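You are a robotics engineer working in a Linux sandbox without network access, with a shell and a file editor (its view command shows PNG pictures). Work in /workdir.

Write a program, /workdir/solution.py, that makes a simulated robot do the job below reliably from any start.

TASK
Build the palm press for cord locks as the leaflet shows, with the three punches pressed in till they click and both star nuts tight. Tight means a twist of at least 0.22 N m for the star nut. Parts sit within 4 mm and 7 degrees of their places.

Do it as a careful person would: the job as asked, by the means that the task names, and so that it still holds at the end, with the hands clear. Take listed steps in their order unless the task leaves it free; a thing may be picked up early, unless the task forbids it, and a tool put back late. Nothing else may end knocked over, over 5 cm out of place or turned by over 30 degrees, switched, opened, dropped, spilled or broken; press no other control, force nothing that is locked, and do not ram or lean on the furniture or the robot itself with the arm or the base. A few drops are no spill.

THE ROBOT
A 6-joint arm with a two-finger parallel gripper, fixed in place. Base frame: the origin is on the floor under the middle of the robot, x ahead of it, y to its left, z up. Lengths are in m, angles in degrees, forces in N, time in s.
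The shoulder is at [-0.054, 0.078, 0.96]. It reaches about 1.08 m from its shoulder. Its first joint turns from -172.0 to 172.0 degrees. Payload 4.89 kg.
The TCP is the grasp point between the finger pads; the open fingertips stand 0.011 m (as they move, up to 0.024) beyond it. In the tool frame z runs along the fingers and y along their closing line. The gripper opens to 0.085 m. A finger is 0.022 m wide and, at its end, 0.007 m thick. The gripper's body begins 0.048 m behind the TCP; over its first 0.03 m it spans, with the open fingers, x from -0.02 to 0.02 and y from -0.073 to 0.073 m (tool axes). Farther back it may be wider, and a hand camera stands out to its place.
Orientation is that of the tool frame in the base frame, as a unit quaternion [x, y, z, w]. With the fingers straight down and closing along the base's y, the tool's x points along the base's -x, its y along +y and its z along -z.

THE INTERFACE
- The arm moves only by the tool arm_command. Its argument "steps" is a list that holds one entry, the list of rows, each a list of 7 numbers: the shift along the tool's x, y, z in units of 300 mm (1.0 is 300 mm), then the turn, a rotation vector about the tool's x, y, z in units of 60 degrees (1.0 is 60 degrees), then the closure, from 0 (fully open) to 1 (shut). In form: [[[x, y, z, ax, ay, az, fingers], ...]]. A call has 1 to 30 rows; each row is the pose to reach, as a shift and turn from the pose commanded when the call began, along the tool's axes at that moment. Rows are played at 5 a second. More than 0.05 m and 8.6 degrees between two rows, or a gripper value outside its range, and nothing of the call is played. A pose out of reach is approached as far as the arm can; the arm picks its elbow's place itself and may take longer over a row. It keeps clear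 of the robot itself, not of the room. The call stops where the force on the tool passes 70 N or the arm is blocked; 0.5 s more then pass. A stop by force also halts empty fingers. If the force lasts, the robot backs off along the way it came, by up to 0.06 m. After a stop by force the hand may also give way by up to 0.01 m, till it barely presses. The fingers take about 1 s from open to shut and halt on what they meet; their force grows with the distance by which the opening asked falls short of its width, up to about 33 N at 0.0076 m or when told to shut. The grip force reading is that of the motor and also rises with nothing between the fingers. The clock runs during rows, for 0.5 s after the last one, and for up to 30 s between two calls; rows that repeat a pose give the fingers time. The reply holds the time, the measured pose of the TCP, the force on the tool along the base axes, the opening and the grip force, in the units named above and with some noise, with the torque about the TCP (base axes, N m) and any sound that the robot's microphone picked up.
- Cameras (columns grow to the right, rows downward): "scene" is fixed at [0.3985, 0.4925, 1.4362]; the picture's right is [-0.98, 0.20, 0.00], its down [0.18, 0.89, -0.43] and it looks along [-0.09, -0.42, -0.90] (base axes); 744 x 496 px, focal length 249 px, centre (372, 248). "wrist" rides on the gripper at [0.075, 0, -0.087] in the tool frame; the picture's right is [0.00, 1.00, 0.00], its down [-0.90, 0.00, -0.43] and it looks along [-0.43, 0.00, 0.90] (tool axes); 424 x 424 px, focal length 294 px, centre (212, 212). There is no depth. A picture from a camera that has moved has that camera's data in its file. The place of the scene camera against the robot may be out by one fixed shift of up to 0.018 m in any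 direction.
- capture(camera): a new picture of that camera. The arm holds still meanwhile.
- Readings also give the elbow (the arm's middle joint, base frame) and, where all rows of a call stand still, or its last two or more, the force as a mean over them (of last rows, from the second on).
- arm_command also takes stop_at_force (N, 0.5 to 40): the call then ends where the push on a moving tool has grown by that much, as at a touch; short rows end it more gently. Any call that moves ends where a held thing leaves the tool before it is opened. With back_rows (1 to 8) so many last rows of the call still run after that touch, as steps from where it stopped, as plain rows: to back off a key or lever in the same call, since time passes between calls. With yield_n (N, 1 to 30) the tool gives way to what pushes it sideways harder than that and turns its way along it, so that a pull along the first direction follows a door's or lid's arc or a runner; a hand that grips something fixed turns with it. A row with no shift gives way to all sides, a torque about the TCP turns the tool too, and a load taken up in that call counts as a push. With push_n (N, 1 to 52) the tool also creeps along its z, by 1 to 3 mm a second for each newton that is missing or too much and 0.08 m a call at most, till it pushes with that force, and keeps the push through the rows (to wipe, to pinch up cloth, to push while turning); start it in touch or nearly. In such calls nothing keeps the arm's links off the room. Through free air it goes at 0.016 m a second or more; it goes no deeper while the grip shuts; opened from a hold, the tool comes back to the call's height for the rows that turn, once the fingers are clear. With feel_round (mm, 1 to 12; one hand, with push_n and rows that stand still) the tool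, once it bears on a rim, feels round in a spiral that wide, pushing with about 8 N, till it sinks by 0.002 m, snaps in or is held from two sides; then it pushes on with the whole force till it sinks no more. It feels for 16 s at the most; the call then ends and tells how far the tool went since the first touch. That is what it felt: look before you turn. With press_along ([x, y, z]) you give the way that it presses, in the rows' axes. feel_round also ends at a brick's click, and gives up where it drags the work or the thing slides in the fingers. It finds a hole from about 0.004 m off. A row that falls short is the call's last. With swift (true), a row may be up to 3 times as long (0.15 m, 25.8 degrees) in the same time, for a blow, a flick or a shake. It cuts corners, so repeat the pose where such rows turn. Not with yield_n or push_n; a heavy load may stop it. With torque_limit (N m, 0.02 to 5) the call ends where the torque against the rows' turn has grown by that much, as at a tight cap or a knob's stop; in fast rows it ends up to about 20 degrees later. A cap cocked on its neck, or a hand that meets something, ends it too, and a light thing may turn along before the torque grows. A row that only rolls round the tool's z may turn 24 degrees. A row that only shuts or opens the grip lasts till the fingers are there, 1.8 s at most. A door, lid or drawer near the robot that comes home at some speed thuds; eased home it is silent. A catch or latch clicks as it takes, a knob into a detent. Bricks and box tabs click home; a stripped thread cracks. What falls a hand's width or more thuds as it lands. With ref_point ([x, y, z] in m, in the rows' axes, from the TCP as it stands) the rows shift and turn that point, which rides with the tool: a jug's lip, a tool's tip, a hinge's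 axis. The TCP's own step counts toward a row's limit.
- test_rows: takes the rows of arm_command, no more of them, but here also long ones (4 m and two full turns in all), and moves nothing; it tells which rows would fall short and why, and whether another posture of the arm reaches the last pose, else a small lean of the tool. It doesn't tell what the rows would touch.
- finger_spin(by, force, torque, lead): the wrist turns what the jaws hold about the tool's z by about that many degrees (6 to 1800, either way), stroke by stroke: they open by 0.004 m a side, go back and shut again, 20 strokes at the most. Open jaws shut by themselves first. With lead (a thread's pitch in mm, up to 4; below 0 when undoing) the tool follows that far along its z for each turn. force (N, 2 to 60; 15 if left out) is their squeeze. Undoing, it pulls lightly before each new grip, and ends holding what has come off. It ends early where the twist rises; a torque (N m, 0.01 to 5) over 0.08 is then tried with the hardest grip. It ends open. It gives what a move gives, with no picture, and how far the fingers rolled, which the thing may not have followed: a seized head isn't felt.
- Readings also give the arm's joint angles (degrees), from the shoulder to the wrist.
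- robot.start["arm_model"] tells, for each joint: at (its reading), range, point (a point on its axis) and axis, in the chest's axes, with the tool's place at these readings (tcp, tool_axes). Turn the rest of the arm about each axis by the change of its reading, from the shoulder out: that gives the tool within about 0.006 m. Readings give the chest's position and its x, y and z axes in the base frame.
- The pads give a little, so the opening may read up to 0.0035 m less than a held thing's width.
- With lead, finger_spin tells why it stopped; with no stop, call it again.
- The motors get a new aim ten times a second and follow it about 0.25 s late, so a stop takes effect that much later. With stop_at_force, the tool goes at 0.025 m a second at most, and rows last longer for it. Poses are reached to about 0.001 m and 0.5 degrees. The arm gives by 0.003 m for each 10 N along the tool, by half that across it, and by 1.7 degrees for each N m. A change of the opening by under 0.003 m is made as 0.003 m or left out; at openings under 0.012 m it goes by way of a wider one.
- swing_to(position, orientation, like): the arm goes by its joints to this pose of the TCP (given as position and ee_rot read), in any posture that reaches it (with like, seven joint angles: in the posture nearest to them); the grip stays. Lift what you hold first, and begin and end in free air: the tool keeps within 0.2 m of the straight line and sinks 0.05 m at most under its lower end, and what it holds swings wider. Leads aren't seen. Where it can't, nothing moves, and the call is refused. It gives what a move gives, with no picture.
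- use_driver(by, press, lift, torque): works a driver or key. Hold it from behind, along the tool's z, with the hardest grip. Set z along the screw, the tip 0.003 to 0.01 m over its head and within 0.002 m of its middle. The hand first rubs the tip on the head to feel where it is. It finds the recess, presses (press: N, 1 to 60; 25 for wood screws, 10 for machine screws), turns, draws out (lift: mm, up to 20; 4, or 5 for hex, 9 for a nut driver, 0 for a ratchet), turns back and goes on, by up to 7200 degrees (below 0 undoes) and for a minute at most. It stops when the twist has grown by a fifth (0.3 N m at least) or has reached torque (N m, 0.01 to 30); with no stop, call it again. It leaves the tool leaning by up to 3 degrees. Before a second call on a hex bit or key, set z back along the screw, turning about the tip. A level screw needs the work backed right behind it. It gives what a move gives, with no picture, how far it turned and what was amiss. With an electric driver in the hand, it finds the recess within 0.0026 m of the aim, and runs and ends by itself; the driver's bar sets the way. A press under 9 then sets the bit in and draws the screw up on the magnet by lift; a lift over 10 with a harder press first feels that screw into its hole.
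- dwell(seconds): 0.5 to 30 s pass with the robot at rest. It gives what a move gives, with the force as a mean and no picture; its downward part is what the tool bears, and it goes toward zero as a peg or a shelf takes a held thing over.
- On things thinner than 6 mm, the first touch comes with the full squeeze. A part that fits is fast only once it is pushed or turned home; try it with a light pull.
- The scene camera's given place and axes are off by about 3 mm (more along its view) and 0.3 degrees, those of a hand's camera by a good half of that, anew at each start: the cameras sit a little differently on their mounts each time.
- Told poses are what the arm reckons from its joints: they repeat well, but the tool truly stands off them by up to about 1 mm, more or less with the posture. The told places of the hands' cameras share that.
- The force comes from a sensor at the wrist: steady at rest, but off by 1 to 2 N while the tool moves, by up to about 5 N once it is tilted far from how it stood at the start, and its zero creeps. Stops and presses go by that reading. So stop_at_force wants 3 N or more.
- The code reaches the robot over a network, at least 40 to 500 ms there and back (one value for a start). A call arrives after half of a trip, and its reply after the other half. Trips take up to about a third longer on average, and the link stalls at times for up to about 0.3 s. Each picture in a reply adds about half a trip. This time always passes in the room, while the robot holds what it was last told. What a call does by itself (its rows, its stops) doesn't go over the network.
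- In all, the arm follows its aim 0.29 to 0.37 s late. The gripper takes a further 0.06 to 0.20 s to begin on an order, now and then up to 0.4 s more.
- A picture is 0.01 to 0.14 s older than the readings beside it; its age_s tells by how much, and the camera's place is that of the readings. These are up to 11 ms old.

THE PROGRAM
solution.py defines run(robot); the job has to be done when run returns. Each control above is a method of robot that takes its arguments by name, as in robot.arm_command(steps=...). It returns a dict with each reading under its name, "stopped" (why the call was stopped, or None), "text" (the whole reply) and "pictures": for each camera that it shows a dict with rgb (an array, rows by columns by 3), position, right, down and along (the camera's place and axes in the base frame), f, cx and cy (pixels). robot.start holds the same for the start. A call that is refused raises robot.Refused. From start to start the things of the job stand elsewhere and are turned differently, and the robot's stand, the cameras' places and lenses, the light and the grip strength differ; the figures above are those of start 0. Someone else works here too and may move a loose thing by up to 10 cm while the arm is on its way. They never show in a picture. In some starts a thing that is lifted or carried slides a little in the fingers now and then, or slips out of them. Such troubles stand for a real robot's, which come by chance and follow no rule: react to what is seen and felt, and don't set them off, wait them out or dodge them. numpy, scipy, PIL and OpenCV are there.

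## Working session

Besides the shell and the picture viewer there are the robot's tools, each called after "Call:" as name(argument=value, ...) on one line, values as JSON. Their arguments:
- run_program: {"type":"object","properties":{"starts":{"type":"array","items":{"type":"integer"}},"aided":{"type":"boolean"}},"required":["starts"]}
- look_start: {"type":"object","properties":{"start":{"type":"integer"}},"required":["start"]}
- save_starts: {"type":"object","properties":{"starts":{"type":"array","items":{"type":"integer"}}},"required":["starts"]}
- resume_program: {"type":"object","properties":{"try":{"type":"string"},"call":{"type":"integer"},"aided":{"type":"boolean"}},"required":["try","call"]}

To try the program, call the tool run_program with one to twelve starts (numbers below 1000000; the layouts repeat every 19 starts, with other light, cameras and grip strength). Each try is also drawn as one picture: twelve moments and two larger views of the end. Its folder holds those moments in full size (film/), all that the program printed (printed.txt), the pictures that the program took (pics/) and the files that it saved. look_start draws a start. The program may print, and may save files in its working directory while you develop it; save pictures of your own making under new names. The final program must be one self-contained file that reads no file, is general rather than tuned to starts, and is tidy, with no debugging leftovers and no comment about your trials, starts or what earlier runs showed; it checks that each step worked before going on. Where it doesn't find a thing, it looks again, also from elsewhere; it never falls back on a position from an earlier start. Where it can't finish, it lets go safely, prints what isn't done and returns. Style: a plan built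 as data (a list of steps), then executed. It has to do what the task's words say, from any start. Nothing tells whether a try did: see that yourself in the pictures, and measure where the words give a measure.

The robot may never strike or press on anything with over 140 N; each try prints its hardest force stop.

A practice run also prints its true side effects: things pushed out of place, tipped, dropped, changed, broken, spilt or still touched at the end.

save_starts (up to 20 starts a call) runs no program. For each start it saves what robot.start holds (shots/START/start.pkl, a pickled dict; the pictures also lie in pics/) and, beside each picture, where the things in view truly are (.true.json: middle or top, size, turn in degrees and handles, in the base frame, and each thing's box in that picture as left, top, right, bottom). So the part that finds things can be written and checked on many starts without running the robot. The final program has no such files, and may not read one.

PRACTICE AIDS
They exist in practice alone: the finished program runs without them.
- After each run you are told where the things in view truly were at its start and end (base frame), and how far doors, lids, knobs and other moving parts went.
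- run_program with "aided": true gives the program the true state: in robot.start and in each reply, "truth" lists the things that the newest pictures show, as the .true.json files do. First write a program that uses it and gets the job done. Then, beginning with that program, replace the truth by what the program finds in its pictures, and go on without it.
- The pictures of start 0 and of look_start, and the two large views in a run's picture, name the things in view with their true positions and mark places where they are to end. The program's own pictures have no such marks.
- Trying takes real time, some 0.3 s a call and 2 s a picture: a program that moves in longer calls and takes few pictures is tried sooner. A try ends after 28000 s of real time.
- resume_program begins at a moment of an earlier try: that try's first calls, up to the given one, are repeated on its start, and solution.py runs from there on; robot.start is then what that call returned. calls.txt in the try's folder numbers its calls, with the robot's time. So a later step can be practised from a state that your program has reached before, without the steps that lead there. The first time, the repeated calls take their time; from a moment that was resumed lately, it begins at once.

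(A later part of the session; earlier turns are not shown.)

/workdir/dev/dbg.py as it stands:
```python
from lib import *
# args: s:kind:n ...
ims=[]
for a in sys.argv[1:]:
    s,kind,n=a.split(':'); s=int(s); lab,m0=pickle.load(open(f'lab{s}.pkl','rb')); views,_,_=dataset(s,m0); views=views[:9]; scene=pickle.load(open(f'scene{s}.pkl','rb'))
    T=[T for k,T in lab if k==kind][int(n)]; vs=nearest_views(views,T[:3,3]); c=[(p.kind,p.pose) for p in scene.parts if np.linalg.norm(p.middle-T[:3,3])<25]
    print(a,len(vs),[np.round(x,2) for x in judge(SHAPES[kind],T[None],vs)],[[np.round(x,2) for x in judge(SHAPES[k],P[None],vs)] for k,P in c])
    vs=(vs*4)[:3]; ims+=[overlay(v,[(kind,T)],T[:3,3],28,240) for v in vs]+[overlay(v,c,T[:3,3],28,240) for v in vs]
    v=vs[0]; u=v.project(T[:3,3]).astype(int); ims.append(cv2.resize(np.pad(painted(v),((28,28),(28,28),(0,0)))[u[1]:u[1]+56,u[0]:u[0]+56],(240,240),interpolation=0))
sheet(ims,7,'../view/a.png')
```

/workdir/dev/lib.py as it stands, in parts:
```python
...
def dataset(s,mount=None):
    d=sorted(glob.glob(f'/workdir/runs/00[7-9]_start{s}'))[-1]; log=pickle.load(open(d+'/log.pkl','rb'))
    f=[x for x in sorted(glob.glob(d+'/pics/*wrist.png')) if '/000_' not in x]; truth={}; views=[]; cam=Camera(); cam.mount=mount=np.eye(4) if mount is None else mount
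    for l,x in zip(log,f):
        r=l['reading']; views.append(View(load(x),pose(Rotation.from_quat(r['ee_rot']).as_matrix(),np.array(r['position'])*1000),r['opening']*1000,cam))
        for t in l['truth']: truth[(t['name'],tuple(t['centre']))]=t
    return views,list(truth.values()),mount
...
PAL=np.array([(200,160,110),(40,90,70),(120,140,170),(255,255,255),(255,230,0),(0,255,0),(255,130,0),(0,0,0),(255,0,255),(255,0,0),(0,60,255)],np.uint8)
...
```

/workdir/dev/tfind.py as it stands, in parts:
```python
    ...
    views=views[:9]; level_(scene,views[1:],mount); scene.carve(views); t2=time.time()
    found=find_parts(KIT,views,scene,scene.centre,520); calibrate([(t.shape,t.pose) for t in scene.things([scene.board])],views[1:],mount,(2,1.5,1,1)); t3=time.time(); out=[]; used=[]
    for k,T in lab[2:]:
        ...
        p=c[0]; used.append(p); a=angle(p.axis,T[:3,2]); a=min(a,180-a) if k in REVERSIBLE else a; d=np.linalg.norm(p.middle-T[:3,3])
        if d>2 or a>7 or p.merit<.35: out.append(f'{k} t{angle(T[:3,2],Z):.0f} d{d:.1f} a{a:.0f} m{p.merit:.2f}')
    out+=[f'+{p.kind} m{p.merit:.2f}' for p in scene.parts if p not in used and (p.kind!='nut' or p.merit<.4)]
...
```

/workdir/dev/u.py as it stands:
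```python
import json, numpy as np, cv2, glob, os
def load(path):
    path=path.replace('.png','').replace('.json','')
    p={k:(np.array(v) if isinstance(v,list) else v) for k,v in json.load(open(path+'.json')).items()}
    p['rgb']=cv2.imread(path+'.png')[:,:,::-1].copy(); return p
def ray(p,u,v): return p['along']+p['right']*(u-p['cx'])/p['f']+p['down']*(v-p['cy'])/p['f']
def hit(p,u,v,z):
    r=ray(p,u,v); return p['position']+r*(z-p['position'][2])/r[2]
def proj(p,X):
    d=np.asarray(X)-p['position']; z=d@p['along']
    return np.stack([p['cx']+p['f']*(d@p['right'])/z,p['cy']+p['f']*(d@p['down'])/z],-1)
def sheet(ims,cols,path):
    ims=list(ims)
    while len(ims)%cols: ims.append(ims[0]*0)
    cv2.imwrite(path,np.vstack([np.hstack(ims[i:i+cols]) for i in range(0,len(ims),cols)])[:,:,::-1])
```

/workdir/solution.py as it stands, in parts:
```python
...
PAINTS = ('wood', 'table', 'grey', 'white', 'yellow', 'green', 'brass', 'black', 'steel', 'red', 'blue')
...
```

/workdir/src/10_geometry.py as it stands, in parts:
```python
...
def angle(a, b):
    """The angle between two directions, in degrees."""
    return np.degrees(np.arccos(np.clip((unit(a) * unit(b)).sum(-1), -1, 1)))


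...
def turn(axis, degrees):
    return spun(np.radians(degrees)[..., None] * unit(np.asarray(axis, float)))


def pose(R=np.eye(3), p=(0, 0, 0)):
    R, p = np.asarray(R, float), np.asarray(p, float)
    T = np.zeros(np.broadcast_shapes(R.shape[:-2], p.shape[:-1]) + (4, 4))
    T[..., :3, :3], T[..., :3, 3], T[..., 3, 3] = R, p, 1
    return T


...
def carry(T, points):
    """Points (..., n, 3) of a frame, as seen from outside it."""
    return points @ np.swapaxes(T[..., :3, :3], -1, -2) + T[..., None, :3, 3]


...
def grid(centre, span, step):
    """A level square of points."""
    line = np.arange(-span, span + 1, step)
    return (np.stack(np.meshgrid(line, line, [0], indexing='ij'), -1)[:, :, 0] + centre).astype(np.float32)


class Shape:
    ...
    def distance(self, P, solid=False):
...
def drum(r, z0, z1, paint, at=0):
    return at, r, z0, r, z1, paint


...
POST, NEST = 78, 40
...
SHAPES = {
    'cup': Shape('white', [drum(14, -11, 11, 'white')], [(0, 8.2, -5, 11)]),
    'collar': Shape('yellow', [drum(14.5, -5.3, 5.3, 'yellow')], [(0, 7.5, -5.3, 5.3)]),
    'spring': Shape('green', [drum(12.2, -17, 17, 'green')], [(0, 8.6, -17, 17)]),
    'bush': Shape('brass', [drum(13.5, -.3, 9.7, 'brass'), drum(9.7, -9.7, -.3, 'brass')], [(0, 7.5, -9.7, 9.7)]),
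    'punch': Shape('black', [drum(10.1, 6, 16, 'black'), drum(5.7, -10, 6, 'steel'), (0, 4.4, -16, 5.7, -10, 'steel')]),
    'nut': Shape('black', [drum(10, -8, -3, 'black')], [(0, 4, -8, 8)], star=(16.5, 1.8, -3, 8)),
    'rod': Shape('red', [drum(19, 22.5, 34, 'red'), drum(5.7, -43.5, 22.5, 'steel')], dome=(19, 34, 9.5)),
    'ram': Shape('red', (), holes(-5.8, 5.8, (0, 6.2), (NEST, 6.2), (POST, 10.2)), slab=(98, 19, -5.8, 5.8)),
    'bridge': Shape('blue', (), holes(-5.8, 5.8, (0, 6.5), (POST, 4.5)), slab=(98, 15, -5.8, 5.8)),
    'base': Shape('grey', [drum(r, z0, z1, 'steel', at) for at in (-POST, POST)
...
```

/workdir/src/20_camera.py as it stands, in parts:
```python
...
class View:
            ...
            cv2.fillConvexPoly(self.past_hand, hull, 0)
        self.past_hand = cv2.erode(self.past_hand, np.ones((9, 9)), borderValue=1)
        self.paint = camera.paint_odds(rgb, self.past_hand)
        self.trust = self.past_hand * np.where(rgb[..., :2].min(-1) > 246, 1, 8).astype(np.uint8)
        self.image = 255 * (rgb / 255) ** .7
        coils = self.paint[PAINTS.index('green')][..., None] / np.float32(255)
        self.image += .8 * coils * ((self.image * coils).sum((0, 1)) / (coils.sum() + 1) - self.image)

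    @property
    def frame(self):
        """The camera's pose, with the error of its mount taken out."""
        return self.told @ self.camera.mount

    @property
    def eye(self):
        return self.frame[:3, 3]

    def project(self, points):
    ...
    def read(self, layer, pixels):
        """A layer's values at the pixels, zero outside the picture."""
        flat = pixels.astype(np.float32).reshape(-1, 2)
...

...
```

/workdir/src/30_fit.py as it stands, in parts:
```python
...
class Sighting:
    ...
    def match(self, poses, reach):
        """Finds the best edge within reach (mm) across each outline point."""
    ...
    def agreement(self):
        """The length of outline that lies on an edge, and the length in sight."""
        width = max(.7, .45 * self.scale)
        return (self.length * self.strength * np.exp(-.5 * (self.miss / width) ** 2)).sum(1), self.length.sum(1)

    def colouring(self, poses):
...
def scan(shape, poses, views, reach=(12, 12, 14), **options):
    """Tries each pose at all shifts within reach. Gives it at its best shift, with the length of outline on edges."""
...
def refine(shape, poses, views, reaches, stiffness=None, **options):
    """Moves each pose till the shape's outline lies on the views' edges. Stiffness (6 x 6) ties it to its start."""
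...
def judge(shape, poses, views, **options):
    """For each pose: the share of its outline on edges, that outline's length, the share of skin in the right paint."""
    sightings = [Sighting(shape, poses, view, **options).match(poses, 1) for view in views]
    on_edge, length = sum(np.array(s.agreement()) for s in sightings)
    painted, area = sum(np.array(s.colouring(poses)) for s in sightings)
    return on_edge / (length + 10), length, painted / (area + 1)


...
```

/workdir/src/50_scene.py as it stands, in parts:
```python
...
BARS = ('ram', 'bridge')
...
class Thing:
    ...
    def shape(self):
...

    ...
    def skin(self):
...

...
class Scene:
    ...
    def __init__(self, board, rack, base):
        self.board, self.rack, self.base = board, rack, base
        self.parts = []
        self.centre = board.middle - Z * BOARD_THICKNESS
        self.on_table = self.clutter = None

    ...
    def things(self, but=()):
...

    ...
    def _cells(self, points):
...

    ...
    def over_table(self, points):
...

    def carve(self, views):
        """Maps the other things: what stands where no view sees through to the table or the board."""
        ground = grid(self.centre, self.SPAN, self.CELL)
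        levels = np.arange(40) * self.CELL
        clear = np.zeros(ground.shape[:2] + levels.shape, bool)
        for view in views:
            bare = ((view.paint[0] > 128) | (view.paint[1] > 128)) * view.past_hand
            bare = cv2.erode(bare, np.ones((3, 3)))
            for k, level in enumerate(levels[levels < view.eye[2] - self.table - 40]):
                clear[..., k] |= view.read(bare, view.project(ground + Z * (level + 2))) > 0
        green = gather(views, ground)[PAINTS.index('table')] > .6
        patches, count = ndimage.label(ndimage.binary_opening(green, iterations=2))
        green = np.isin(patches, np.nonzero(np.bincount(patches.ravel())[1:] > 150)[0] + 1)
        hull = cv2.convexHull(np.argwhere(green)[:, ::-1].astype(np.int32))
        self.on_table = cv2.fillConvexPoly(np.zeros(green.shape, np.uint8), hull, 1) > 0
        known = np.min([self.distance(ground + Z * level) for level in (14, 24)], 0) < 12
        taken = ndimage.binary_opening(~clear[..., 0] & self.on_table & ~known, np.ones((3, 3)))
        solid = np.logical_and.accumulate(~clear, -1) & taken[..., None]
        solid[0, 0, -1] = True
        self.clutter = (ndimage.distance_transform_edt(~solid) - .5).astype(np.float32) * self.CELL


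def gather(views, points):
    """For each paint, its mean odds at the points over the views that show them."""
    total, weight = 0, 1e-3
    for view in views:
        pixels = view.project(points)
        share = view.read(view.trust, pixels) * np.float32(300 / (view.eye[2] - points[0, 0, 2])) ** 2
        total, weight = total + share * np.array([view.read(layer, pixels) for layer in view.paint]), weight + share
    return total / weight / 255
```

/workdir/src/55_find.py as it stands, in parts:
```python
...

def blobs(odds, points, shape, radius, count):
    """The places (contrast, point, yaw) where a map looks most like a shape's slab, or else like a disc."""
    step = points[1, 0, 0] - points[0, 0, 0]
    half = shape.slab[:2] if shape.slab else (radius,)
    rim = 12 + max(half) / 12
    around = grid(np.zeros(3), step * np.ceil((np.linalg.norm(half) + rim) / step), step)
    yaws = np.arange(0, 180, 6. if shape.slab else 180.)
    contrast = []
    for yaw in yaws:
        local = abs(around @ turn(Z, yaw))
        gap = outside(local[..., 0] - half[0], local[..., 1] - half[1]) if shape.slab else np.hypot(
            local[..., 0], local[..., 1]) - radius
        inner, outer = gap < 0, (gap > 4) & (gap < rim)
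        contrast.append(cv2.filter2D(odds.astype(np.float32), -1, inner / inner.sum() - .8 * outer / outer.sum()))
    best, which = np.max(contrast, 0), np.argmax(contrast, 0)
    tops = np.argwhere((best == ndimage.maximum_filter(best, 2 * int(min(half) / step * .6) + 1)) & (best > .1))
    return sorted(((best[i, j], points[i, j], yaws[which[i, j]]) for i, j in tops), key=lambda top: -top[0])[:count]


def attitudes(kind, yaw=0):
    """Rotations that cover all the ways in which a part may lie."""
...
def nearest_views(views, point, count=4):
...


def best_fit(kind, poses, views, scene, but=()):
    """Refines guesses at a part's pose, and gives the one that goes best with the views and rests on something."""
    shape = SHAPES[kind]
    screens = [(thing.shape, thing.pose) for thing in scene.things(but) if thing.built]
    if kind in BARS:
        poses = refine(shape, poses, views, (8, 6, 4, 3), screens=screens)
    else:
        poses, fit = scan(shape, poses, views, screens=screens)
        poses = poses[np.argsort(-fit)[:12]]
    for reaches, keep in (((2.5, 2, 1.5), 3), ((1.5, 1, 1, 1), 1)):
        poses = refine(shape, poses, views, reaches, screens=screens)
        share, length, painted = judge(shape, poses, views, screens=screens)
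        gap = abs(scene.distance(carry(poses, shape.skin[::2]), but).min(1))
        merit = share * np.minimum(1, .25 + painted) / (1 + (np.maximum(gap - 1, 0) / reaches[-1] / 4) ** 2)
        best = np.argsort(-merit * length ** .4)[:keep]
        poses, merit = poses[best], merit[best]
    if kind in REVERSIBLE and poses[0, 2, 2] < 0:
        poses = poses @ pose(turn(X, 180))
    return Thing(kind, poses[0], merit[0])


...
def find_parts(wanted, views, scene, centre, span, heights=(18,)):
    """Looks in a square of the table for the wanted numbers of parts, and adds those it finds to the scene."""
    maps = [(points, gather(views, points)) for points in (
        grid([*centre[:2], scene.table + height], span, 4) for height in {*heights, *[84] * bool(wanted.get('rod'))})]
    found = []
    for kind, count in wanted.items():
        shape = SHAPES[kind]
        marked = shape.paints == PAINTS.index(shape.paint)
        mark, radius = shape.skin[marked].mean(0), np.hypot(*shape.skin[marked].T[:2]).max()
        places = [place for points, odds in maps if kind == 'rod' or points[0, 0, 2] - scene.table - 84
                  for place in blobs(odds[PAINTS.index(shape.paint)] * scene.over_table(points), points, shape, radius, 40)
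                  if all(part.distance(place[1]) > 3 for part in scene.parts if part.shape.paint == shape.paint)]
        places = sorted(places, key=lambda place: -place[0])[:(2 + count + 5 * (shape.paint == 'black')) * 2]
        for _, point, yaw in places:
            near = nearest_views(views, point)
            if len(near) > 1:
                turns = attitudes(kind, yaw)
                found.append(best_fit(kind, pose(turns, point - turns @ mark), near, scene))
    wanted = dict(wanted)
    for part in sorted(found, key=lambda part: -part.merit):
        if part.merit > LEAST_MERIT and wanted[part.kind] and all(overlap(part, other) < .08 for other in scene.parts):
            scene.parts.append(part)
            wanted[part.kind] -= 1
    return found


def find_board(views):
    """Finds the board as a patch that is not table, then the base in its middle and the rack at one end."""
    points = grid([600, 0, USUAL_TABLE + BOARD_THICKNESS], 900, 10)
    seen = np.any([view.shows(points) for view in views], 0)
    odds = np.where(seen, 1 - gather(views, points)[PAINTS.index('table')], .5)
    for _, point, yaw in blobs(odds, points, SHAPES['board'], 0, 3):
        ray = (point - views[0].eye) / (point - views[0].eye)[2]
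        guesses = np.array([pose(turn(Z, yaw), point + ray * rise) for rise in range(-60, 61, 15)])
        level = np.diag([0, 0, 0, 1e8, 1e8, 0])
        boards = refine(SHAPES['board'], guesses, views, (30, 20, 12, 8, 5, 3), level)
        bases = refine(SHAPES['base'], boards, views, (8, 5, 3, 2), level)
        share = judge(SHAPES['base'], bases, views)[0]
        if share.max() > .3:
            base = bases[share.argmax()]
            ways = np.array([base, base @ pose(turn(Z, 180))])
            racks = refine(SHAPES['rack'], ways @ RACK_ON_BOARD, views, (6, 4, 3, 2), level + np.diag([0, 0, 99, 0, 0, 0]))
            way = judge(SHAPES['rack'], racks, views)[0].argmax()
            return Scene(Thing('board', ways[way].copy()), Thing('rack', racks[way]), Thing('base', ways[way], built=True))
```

```bash
cd /workdir && python3 - <<'E'
s=open('src/10_geometry.py').read()
s=s.replace("drum(12.2, -17, 17, 'green')], [(0, 8.6, -17, 17)]","drum(12.5, -16.8, 16.8, 'green')], [(0, 8.5, -16.8, 16.8)]")
s=s.replace("drum(13.5, -.3, 9.7, 'brass'), drum(9.7, -9.7, -.3, 'brass')], [(0, 7.5, -9.7, 9.7)]","drum(13.5, .2, 9.6, 'brass'), drum(9.7, -9.6, .2, 'brass')], [(0, 7.4, -9.6, 9.6)]")
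s=s.replace("drum(14.5, -5.3, 5.3, 'yellow')], [(0, 7.5, -5.3, 5.3)]","drum(14.4, -5.2, 5.2, 'yellow')], [(0, 7.4, -5.2, 5.2)]")
s=s.replace("drum(14, -11, 11, 'white')], [(0, 8.2, -5, 11)]","drum(13.95, -10.9, 10.9, 'white')], [(0, 8.1, -5, 10.9)]")
s=s.replace("drum(10.1, 6, 16, 'black')","drum(10, 6, 16, 'black')")
s=s.replace("(0, 6.2), (NEST, 6.2), (POST, 10.2)","(0, 6.1), (NEST, 6.1), (POST, 10.1)").replace("(0, 6.5), (POST, 4.5)), slab","(0, 6.4), (POST, 4.4)), slab")
open('src/10_geometry.py','w').write(s)
s=open('src/30_fit.py').read()
s=s.replace('''        """The length of outline that lies on an edge, and the length in sight."""
        width = max(.7, .45 * self.scale)
        return (self.length * self.strength * np.exp(-.5 * (self.miss / width) ** 2)).sum(1), self.length.sum(1)
''','''        """The length of outline that lies on an edge, the length that lies near one, and the length in sight."""
        widths = max(.7, .45 * self.scale), max(1.3, 1.1 * self.scale)
        return *((self.length * self.strength * np.exp(-.5 * (self.miss / w) ** 2)).sum(1) for w in widths), self.length.sum(1)
''')
s=s.replace('''"""For each pose: the share of its outline on edges, that outline's length, the share of skin in the right paint."""''','''"""For each pose: the share of its outline on edges, the weight of evidence, the share of skin in the right paint."""''')
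s=s.replace(".match(poses, 1) for view in views]",".match(poses, 1.5) for view in views]").replace("on_edge, length = sum(","on_edge, near_edge, length = sum(")
s=s.replace("return on_edge / (length + 10), length, painted","return on_edge / (length + 10), np.maximum(on_edge + 2 * near_edge - .8 * length, 0), painted")
open('src/30_fit.py','w').write(s)
s=open('src/55_find.py').read()
s=s.replace('''        share, length, painted = judge(shape, poses, views, screens=screens)
        gap = abs(scene.distance(carry(poses, shape.skin[::2]), but).min(1))
        merit = share * np.minimum(1, .25 + painted) / (1 + (np.maximum(gap - 1, 0) / reaches[-1] / 4) ** 2)
        best = np.argsort(-merit * length ** .4)[:keep]
        poses, merit = poses[best], merit[best]
''','''        share, evidence, painted = judge(shape, poses, views, screens=screens)
        gap = abs(scene.distance(carry(poses, shape.skin[::2]), but).min(1))
        likely = np.minimum(1, .25 + painted) / (1 + (np.maximum(gap - 1, 0) / reaches[-1] / 4) ** 2)
        best = np.argsort(-evidence * likely)[:keep]
        poses, merit = poses[best], (share * likely)[best]
''')
s=s.replace("for thing in scene.things(but) if thing.built]","for thing in scene.things(but) if thing.built or thing is scene.rack]")
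s=s.replace('''def blobs(odds, points, shape, radius, count):
    """The places (contrast, point, yaw) where a map looks most like a shape's slab, or else like a disc."""''','''def blobs(odds, against, points, shape, radius=0):
    """The places (contrast, point, yaw) where a shape's slab, or else a disc, has most odds and least against it around."""''')
s=s.replace('''        contrast.append(cv2.filter2D(odds.astype(np.float32), -1, inner / inner.sum() - .8 * outer / outer.sum()))
''','''        contrast.append(cv2.filter2D(odds, -1, inner / inner.sum()) - cv2.filter2D(against, -1, outer / outer.sum()))
''')
s=s.replace("& (best > .1))","& (best > .05))").replace("key=lambda top: -top[0])[:count]","key=lambda top: -top[0])[:40]")
s=s.replace("blobs(odds, points, SHAPES['board'], 0, 3)","blobs(odds, odds, points, SHAPES['board'])[:3]")
old=s[s.index("        places = [place for points, odds in maps"):s.index("        for _, point, yaw in places:")]
s=s.replace(old,'''        places = []
        for points, odds in maps if kind == 'rod' else maps[:len(heights)]:
            own = odds[PAINTS.index(shape.paint)] * scene.over_table(points)
            ground = np.maximum(odds[:2].sum(0), scene.distance(points, but=[scene.board]) < 8)
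            against = .6 * own + .4 * (1 - np.minimum(ground, 1))
            places += blobs(own * (1 - .6 * scene.crowded(points) * (kind not in BARS)), against, points, shape, radius)
        places = [place for place in sorted(places, key=lambda place: -place[0])
                  if all(part.distance(place[1]) > 3 for part in scene.parts if part.shape.paint == shape.paint)]
        places = places[:(2 + count + 4 * (shape.paint in ('black', 'brass'))) * (1 if kind in BARS else 2)]
''')
s=s.replace("for height in {*heights, *[84] * bool(wanted.get('rod'))})]","for height in (*heights, *[84] * ('rod' in wanted)))]")
open('src/55_find.py','w').write(s)
s=open('src/50_scene.py').read()
s=s.replace("self.on_table = self.clutter = None","self.on_table = self.bulky = self.clutter = None")
s=s.replace('''    def carve(''','''    def crowded(self, points):
        """Whether points lie over something much larger than a part."""
        return self.bulky[self._cells(points)[:2]]

    def carve(''')
s=s.replace("        solid = np.logical_and","        self.bulky = ndimage.binary_opening(taken, np.ones((8, 8)))\n        solid = np.logical_and")
s=s.replace("    return total / weight / 255","    return (total / weight / 255).astype(np.float32)")
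open('src/50_scene.py','w').write(s)
E
cd dev; sed -i 's/if d>2 or a>7 or p.merit<.35/if d>3 or a>9 or p.merit<.4/' tfind.py; export OMP_NUM_THREADS=1 OPENBLAS_NUM_THREADS=1; python3 tfind.py 19 20 21 23 24 25 26 27 28 29 > o1.txt 2>&1 & python3 tfind.py 22 30 31 32 33 34 35 36 37 > o2.txt 2>&1; wait; cat o1.txt o2.txt
```

```text
19 1+0+20s 17 e0 [ 2.  0. -2.] dm [ 0.1 -0.   0.5] false 0.54 cup 
20 1+0+20s 17 e0 [-2.  1.  4.] dm [ 0.2  0.3 -0.4] false 0.46 cup MISS punch t3 [850.  30. 766.] [('nut', 0.15), ('punch', 0.29)]; +punch m0.29
21 1+0+20s 17 e0 [1. 1. 1.] dm [ 0.  -0.2  0.5] false 0.52 cup 
23 1+0+21s 17 e0 [-0.  1. -1.] dm [ 0.3 -0.1  1.4] false 0.63 cup 
24 1+0+22s 17 e0 [-0. -0.  1.] dm [-0.1 -0.2 -0.3] false 0.33 bush 
25 1+0+22s 17 e0 [1. 1. 2.] dm [ 0.1 -0.  -0.6] false 0.41 cup bridge t1 d2.9 a16 m0.47
26 1+0+21s 17 e0 [ 2. -2.  3.] dm [-0.2  0.2 -0.1] false 0.44 nut spring t2 d2.8 a3 m0.39
27 1+0+15s 17 e0 [-2. -3.  0.] dm [-0.5  0.5 -1.4] false 0.36 cup rod t1 d3.1 a1 m0.75
28 1+0+22s 17 e0 [-0. -0.  1.] dm [ 0.  -0.7  0.8] false 0.71 cup cup t90 d0.6 a180 m0.79
29 1+1+20s 17 e0 [-1.  3.  0.] dm [-0.1  0.2 -0.1] false 0.19 bridge cup t89 d1.1 a180 m0.72
22 1+0+20s 17 e0 [ 1.  2. -0.] dm [-0.1  0.   0.8] false 0.32 bush collar t1 d0.9 a9 m0.83
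30 1+0+19s 17 e0 [-0.  2. -2.] dm [-0.5 -0.9  1.3] false 0.34 cup spring t2 d1.8 a3 m0.32; spring t1 d4.1 a22 m0.45
31 1+1+19s 17 e0 [-4.  0.  1.] dm [-0.3  0.3  0.4] false 0.48 cup collar t4 d3.3 a10 m0.68; rod t82 d2.2 a10 m0.56; punch t77 d4.0 a31 m0.42
32 1+0+22s 17 e0 [-2.  2.  1.] dm [ 0.1  0.1 -1.1] false 0.29 nut cup t26 d1.4 a0 m0.30; collar t1 d1.7 a4 m0.37; spring t88 d6.2 a7 m0.50; bush t1 d5.3 a18 m0.35; punch t79 d4.1 a12 m0.45; punch t79 d3.2 a8 m0.49; punch t78 d5.1 a13 m0.50
33 1+1+22s 17 e0 [-0.  1. -1.] dm [-0.3 -0.4  0.5] false 0.50 cup MISS spring t89 [562. 605. 753.] [('spring', 0.62)]; bush t88 d2.5 a45 m0.37; +spring m0.62
34 1+1+23s 17 e0 [-0. -1.  2.] dm [-0.4 -0.5  0.5] false 0.20 rod spring t2 d4.7 a17 m0.43
35 1+1+23s 17 e0 [-0.  2.  1.] dm [ 0.1  0.4 -1.4] false 0.40 cup spring t88 d7.2 a2 m0.54; rod t1 d3.7 a1 m0.62
36 1+1+24s 17 e0 [-0.  1. -1.] dm [-0.3  0.2  0.3] false 0.25 rod 
37 1+0+22s 17 e0 [0. 2. 3.] dm [ 0.1 -0.1  0.6] false 0.43 cup 
```

```bash
cd /workdir/dev; export OMP_NUM_THREADS=1 OPENBLAS_NUM_THREADS=1; python3 dbg.py 34:spring:1 35:spring:0 33:spring:1 30:spring:0 28:cup:0 33:bush:0; python3 - <<'E'
from lib import *
for s in (28,23):
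    sc=pickle.load(open(f'scene{s}.pkl','rb')); lab,m0=pickle.load(open(f'lab{s}.pkl','rb')); views,_,_=dataset(s,m0); sc.parts=[p for p in sc.parts]
    print([(p.kind,(p.middle-sc.centre).round(),round(angle(p.axis,Z)),round(float(p.merit),2)) for p in find_parts({'cup':3},views[:9],sc,sc.centre,520) if p.merit>.4])
E
```

```text
34:spring:1 3 [array([0.54]), array([777.58]), array([0.94])] [[array([0.42]), array([506.6]), array([0.86])]]
35:spring:0 3 [array([0.62]), array([899.91]), array([0.89])] [[array([0.61]), array([896.63]), array([0.87])]]
33:spring:1 4 [array([0.58]), array([1104.26]), array([0.89])] [[array([0.61]), array([1139.49]), array([0.9])]]
30:spring:0 3 [array([0.37]), array([445.67]), array([0.95])] [[array([0.44]), array([533.42]), array([0.94])]]
28:cup:0 3 [array([0.87]), array([825.01]), array([0.93])] [[array([0.76]), array([845.6]), array([0.93])]]
33:bush:0 4 [array([0.83]), array([1522.81]), array([0.85])] [[array([0.83]), array([1509.71]), array([0.85])]]
[('cup', array([-161.,  244.,   14.]), 90, 0.78), ('cup', array([180., 169.,  11.]), 2, 0.82), ('cup', array([ 268., -284.,   16.]), 114, 0.53), ('cup', array([ 297., -128.,   12.]), 49, 0.46)]
[('cup', array([ 47., 360.,  17.]), 24, 0.78), ('cup', array([207., -51.,  12.]), 2, 0.74), ('cup', array([ 289., -192.,   15.]), 122, 0.66)]
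```

View /workdir/view/a.png

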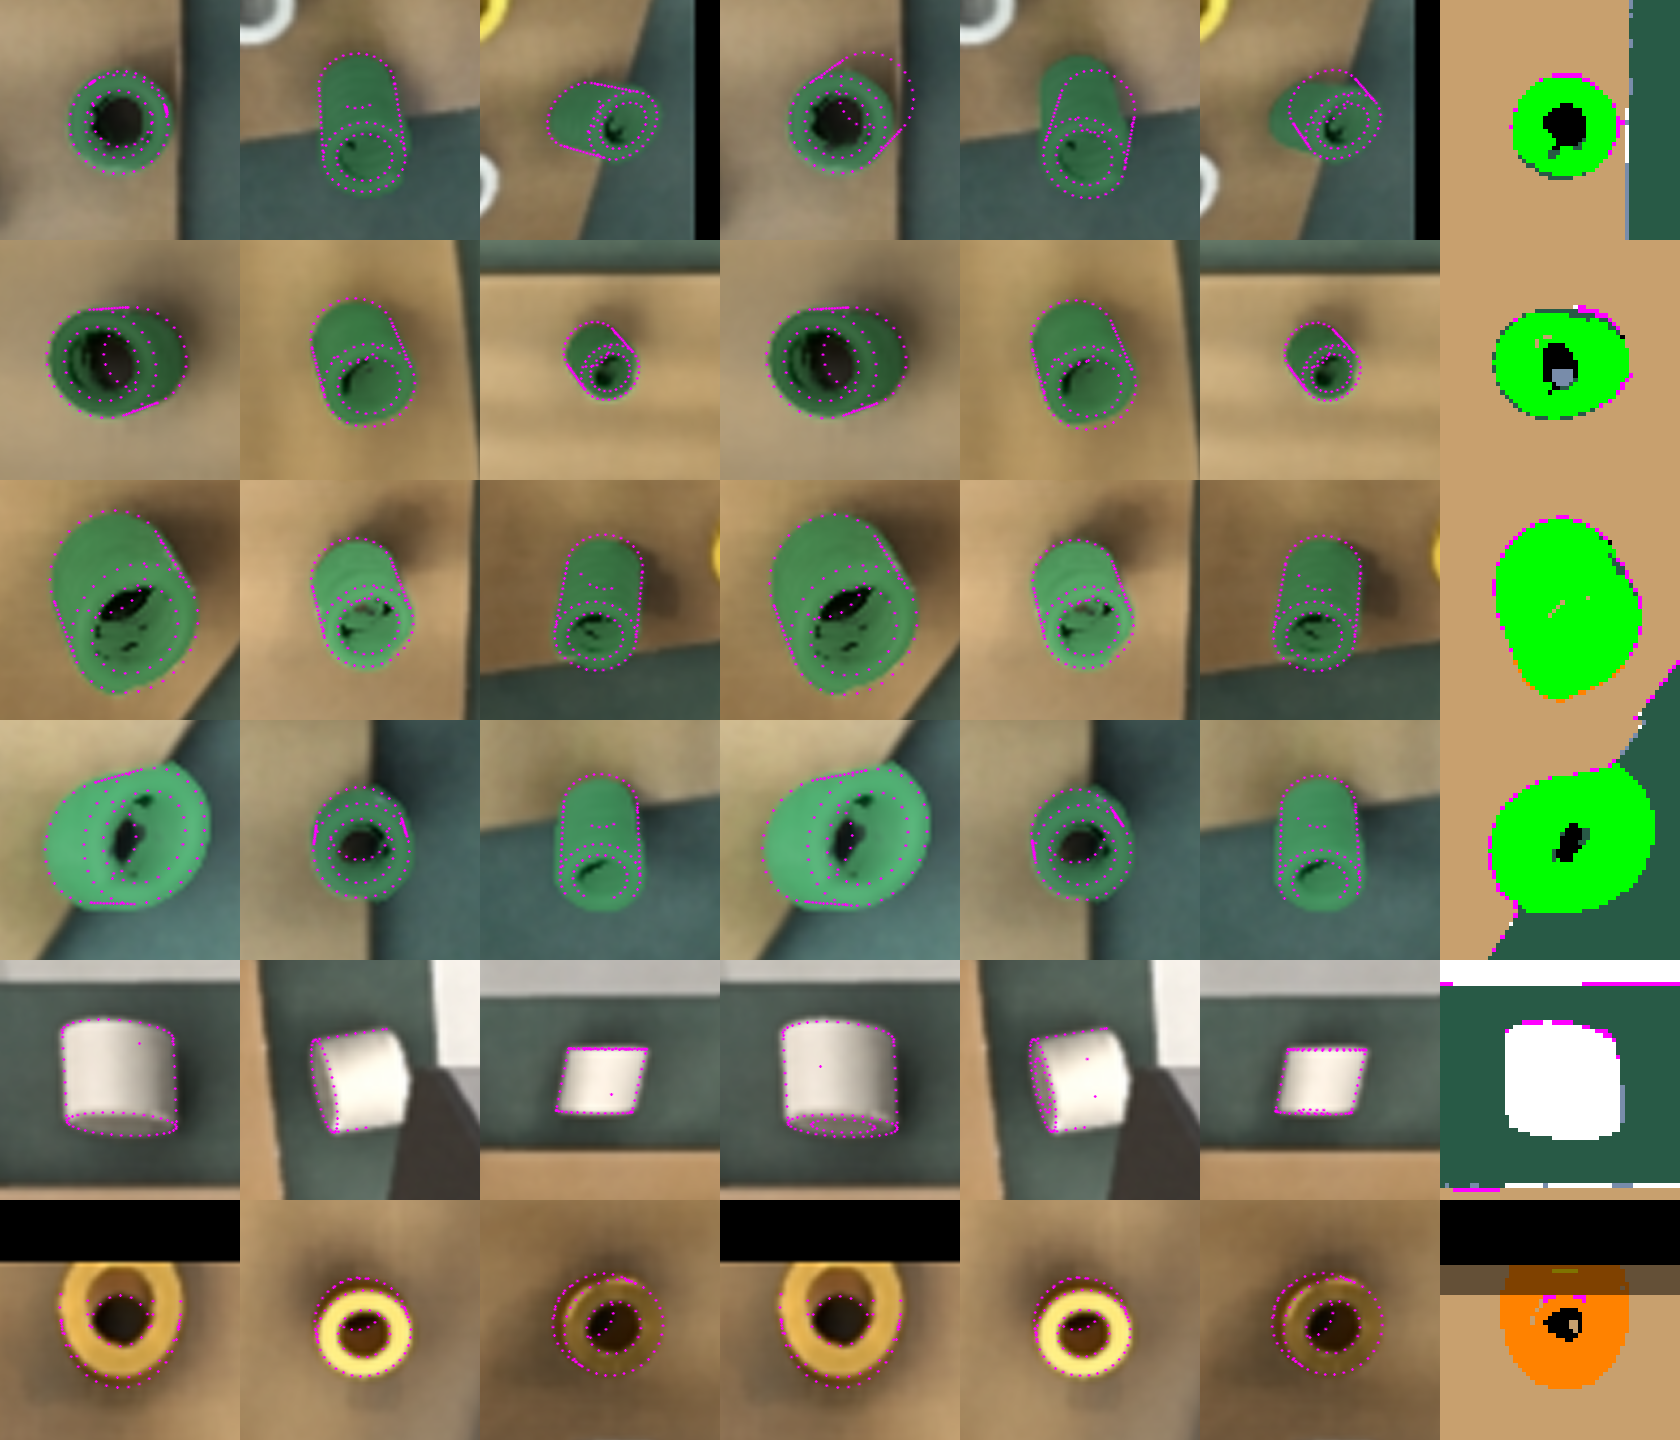

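```bash
cd /workdir && python3 - <<'E'
s=open('src/20_camera.py').read()
old=s[s.index("        coils = "):s.index("    @property\n    def frame")]
s=s.replace(old,'''        coils = self.paint[PAINTS.index('green'), ..., None] / np.float32(255)
        self.image += .45 * coils * (np.float32([40, 190, 40]) - self.image)

''')
open('src/20_camera.py','w').write(s)
s=open('src/55_find.py').read()
s=s.replace('''        gap = abs(scene.distance(carry(poses, shape.skin[::2]), but).min(1))
        likely = np.minimum(1, .25 + painted) / (1 + (np.maximum(gap - 1, 0) / reaches[-1] / 4) ** 2)
''','''        likely = np.minimum(1, .25 + painted) * at_rest(shape, poses, scene, but, 4 * reaches[-1])
''')
s=s.replace('''def best_fit(''','''def at_rest(shape, poses, scene, but, slack):
    """How likely (0 to 1) a part is to lie so: it must touch something, and should not be about to topple."""
    skin = carry(poses, np.r_[shape.skin[::3], shape.creases])
    gaps = scene.distance(skin, but)
    least = gaps.min(1)
    spans = (skin - poses[:, None, :3, 3]) @ (turn(Z, np.arange(0, 360, 45)) @ X).T
    overhang = -np.where((gaps < least[:, None] + 2)[..., None], spans, -99).max(1).min(1)
    return np.interp(overhang, [1, 9], [1, .7]) / (1 + (np.maximum(abs(least) - 1, 0) / slack) ** 2)


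def best_fit(''')
s=s.replace('''near, scene))
''','''near, scene))
                found[-1].merit *= 1 - .4 * scene.crowded(found[-1].skin).mean() * (kind not in BARS)
''')
open('src/55_find.py','w').write(s)
s=open('src/50_scene.py').read()
s=s.replace("self.bulky = ndimage.binary_opening(taken, np.ones((8, 8)))","self.bulky = ndimage.binary_dilation(ndimage.binary_opening(taken, np.ones((8, 8))))")
open('src/50_scene.py','w').write(s)
s=open('dev/tfind.py').read()
s=s.replace("t3=time.time(); out=[]","scene.carve(views); t3=time.time(); out=[]")
open('dev/tfind.py','w').write(s)
E
cd dev; export OMP_NUM_THREADS=1 OPENBLAS_NUM_THREADS=1; python3 tfind.py 19 20 21 23 24 25 26 27 28 29 > o1.txt 2>&1 & python3 tfind.py 22 30 31 32 33 34 35 36 37 > o2.txt 2>&1; wait; cat o1.txt o2.txt | cut -d' ' -f1,3- | sed 's/e0 \[[^]]*\] //'; python3 - <<'E'
from lib import *
ims=[]
for s in (20,24,28,30,32,35):
    sc=pickle.load(open(f'scene{s}.pkl','rb')); h=(sc.clutter<0).sum(-1)*8
    im=cv2.applyColorMap(np.clip(h,0,255).astype(np.uint8),cv2.COLORMAP_JET)[...,::-1].copy(); im[h==0]=np.where(sc.on_table[h==0,None],(40,90,70),(0,0,0))
    im=cv2.resize(im,None,fx=3,fy=3,interpolation=0)
    for t in sc.things():
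        p=((t.skin-sc.centre)[:,:2]/8*3+80*3+1).astype(int); im[p[:,0],p[:,1]]=PAL[PAINTS.index(t.shape.paint)]
    ims.append(im)
sheet(ims,3,'../view/a.png')
E
```

```text
19 17 dm [ 0.1 -0.   0.5] false 0.37 cup 
20 17 dm [ 0.2  0.3 -0.4] false 0.27 bush MISS punch t3 [850.  30. 766.] [('nut', 0.15), ('punch', 0.29)]; +punch m0.29
21 17 dm [ 0.  -0.2  0.5] false 0.51 cup 
23 17 dm [ 0.3 -0.1  1.4] false 0.30 bush 
24 17 dm [-0.2 -0.2 -0.2] false 0.31 bush MISS punch t81 [882. 158. 749.] [('nut', 0.08), ('punch', 0.51)]; +punch m0.51
25 17 dm [ 0.1  0.  -0.6] false 0.36 cup bridge t1 d5.0 a29 m0.49
26 17 dm [-0.2  0.2 -0.1] false 0.38 nut spring t2 d6.8 a19 m0.52
27 17 dm [-0.5  0.5 -1.3] false 0.47 cup spring t2 d3.6 a2 m0.58
28 17 dm [ 0.1 -0.7  0.9] false 0.57 cup cup t90 d0.7 a180 m0.79
29 17 dm [-0.1  0.2 -0.1] false 0.25 bridge cup t89 d1.1 a178 m0.72
22 17 dm [-0.1 -0.   0.9] false 0.22 bush collar t1 d0.9 a9 m0.82
30 17 dm [-0.4 -0.9  1.2] false 0.33 cup 
31 17 dm [-0.2  0.5  0.4] false 0.27 bush collar t4 d3.6 a4 m0.68; rod t82 d2.3 a10 m0.55; punch t77 d1.1 a3 m0.36
32 17 dm [ 0.1  0.1 -1. ] false 0.30 bridge cup t26 d1.3 a0 m0.31; collar t1 d1.5 a4 m0.38; bush t1 d5.2 a18 m0.36; punch t79 d3.7 a11 m0.38; punch t78 d4.9 a13 m0.45
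33 17 dm [-0.3 -0.4  0.6] false 0.53 cup MISS spring t89 [562. 605. 753.] [('spring', 0.67)]; bush t88 d2.5 a45 m0.38; +spring m0.67
34 17 dm [-0.4 -0.5  0.5] false 0.14 bridge spring t2 d4.8 a16 m0.58
35 17 dm [ 0.1  0.4 -1.4] false 0.32 cup spring t88 d9.6 a55 m0.49; rod t1 d3.6 a1 m0.63
36 17 dm [-0.3  0.2  0.3] false 0.29 bridge 
37 17 dm [ 0.  -0.1  0.6] false 0.41 cup punch t81 d1.2 a1 m0.39
```

View /workdir/view/a.png

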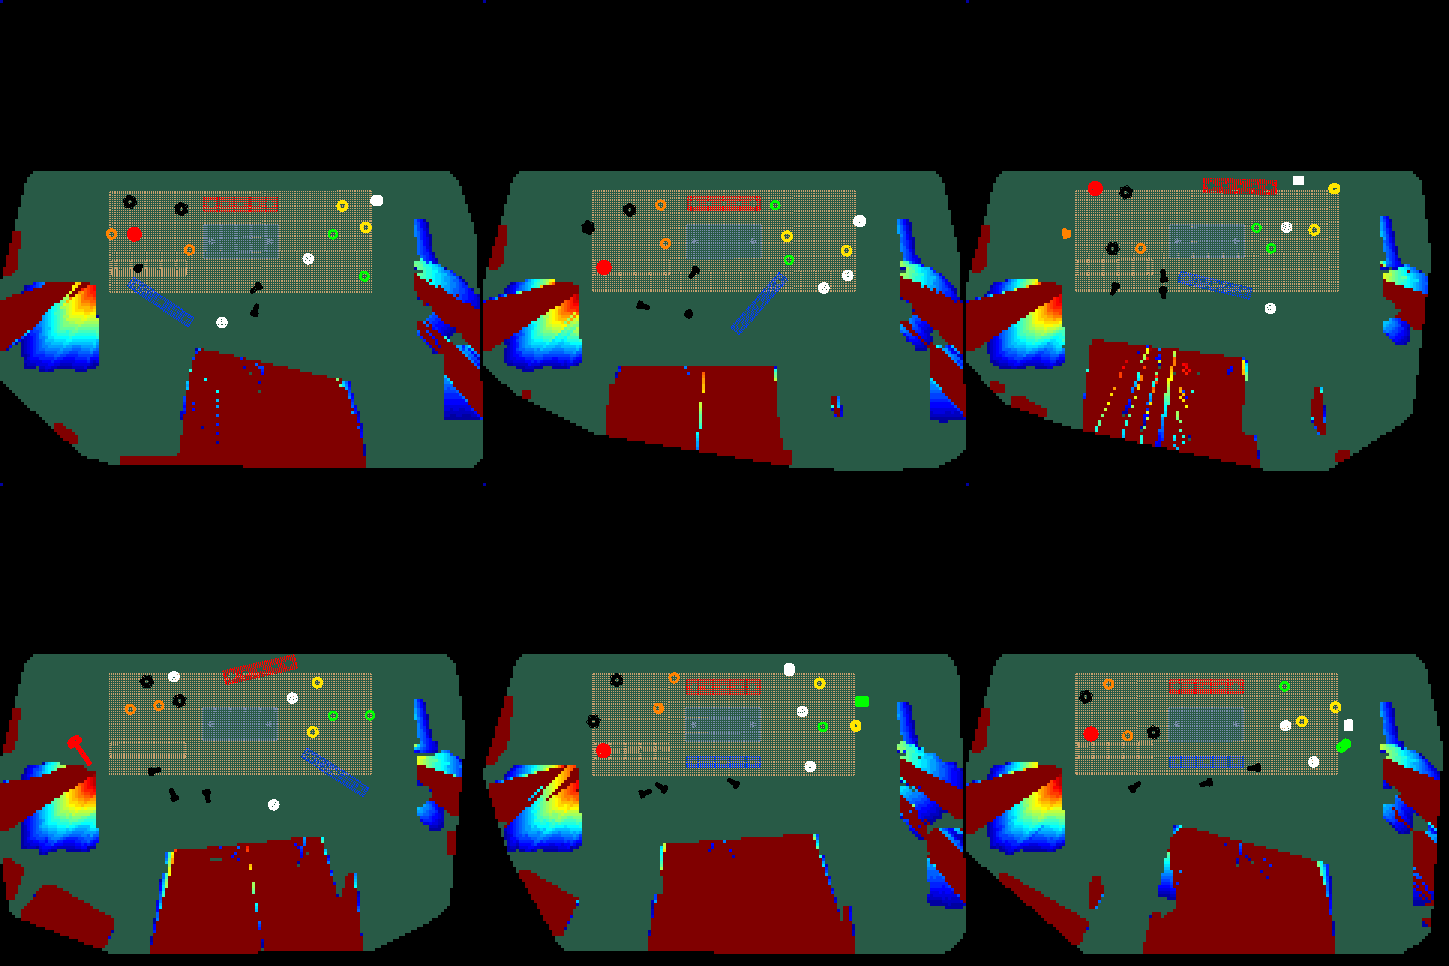

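```bash
cd /workdir/dev; export OMP_NUM_THREADS=1 OPENBLAS_NUM_THREADS=1; cat > dbg2.py <<'E'
from lib import *
for a in sys.argv[1:]:
    s,kind,*p=a.split(':'); s=int(s); lab,m0=pickle.load(open(f'lab{s}.pkl','rb')); views,_,_=dataset(s,m0); views=views[:9]; scene=pickle.load(open(f'scene{s}.pkl','rb')); found=scene.parts; scene.parts=[]
    sh=SHAPES[kind]
    for T in [T for k,T in lab if k==kind]:
        p=min((p for p in found if p.kind==kind),key=lambda p:np.linalg.norm(p.middle-T[:3,3])); an=lambda P:np.minimum(angle(P[...,:3,2],T[:3,2]),180-angle(P[...,:3,2],T[:3,2]) if kind in REVERSIBLE else 999)
        if np.linalg.norm(p.middle-T[:3,3])<3 and an(p.pose)<10: continue
        pts=grid([*scene.centre[:2],scene.table+18],520,4); od=gather(views,pts); own=od[PAINTS.index(sh.paint)]; marked=sh.paints==PAINTS.index(sh.paint); mark=sh.skin[marked].mean(0)
        pl=min(blobs(own,.6*own+.4*(1-np.minimum(od[:2].sum(0),1)),pts,sh,np.hypot(*sh.skin[marked].T[:2]).max()),key=lambda q:np.linalg.norm(q[1]-carry(T,mark[None])[0]))
        vs=nearest_views(views,pl[1]); R=attitudes(kind,pl[2]); P,fit=scan(sh,pose(R,pl[1]-R@mark),vs); o=np.argsort(-fit)
        Tr=refine(sh,T[None],vs,(1.5,1,1))
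        print(a,'cand off',(pl[1]-carry(T,mark[None])[0]).round(),len(vs),'true',np.ravel(judge(sh,Tr,vs)),at_rest(sh,Tr,scene,(),4),'found',np.ravel(judge(sh,p.pose[None],vs)),at_rest(sh,p.pose[None],scene,(),4),'scan at truth',scan(sh,Tr,vs)[1])
        print('   ',[(int(fit[i]),int(an(P[i])),int(np.linalg.norm(P[i,:3,3]-T[:3,3]))) for i in o[:8]])
E
python3 dbg2.py 34:spring 35:spring 33:spring 26:spring 24:punch 33:bush 20:punch 25:bridge 32:bush
```

```text
34:spring cand off [ -2.  -2. -10.] 3 true [   0.71 1103.32    0.96] [0.95] found [  0.59 881.13   0.87] [1.] scan at truth [358.04]
    [(340, 1, 1), (226, 20, 5), (200, 22, 5), (187, 21, 6), (181, 24, 8), (180, 20, 5), (164, 88, 6), (161, 65, 7)]
35:spring cand off [-0.  1.  8.] 4 true [   0.59 1065.74    0.91] [0.97] found [  0.5  780.12   0.86] [0.86] scan at truth [287.28]
    [(277, 2, 4), (242, 6, 4), (228, 24, 5), (222, 22, 2), (218, 9, 9), (206, 29, 4), (167, 53, 4), (158, 76, 9)]
33:spring cand off [5. 1. 4.] 2 true [  0.67 654.59   0.88] [0.96] found [  0.74 700.95   0.62] [1.] scan at truth [161.92]
    [(164, 1, 12), (154, 6, 3), (135, 23, 3), (131, 9, 2), (130, 23, 0), (124, 27, 1), (112, 14, 12), (110, 22, 14)]
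26:spring cand off [ 0. -1. -8.] 3 true [  0.59 908.15   0.93] [1.] found [  0.52 718.19   0.9 ] [0.99] scan at truth [307.18]
    [(298, 2, 1), (185, 21, 7), (177, 20, 6), (164, 42, 11), (152, 20, 6), (149, 24, 5), (147, 24, 4), (138, 23, 6)]
24:punch cand off [-4. -1.  7.] 2 true [  0.72 430.12   0.67] [0.82] found [  0.65 453.07   0.57] [1.] scan at truth [93.37]
    [(108, 59, 13), (101, 69, 14), (89, 60, 11), (88, 55, 12), (87, 116, 11), (86, 35, 11), (84, 42, 9), (79, 137, 18)]
33:bush cand off [1. 3. 3.] 3 true [  0.71 953.79   0.75] [0.97] found [  0.49 778.18   0.55] [1.] scan at truth [110.73]
    [(137, 101, 5), (129, 92, 3), (129, 112, 4), (128, 86, 3), (127, 89, 4), (125, 69, 1), (124, 47, 3), (118, 90, 7)]
20:punch cand off [  4.  -1. -19.] 4 true [  0.72 828.48   0.52] [1.] found [  0.42 481.29   0.45] [1.] scan at truth [257.9]
    [(203, 3, 5), (199, 25, 7), (195, 154, 14), (187, 25, 7), (183, 24, 8), (180, 176, 17), (176, 154, 16), (174, 20, 6)]
25:bridge cand off [-3. -1. 13.] 4 true [   0.84 4660.77    0.97] [0.98] found [   0.57 2403.22    0.96] [0.63] scan at truth [1464.42]
    [(812, 19, 5), (811, 0, 2), (517, 20, 4), (299, 89, 21)]
32:bush cand off [-2.  2. -1.] 3 true [  0.65 910.09   0.41] [1.] found [  0.55 714.16   0.39] [0.99] scan at truth [269.29]
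    [(306, 157, 4), (305, 157, 4), (302, 158, 3), (298, 179, 2), (294, 158, 3), (294, 156, 3), (284, 156, 3), (279, 158, 4)]
```

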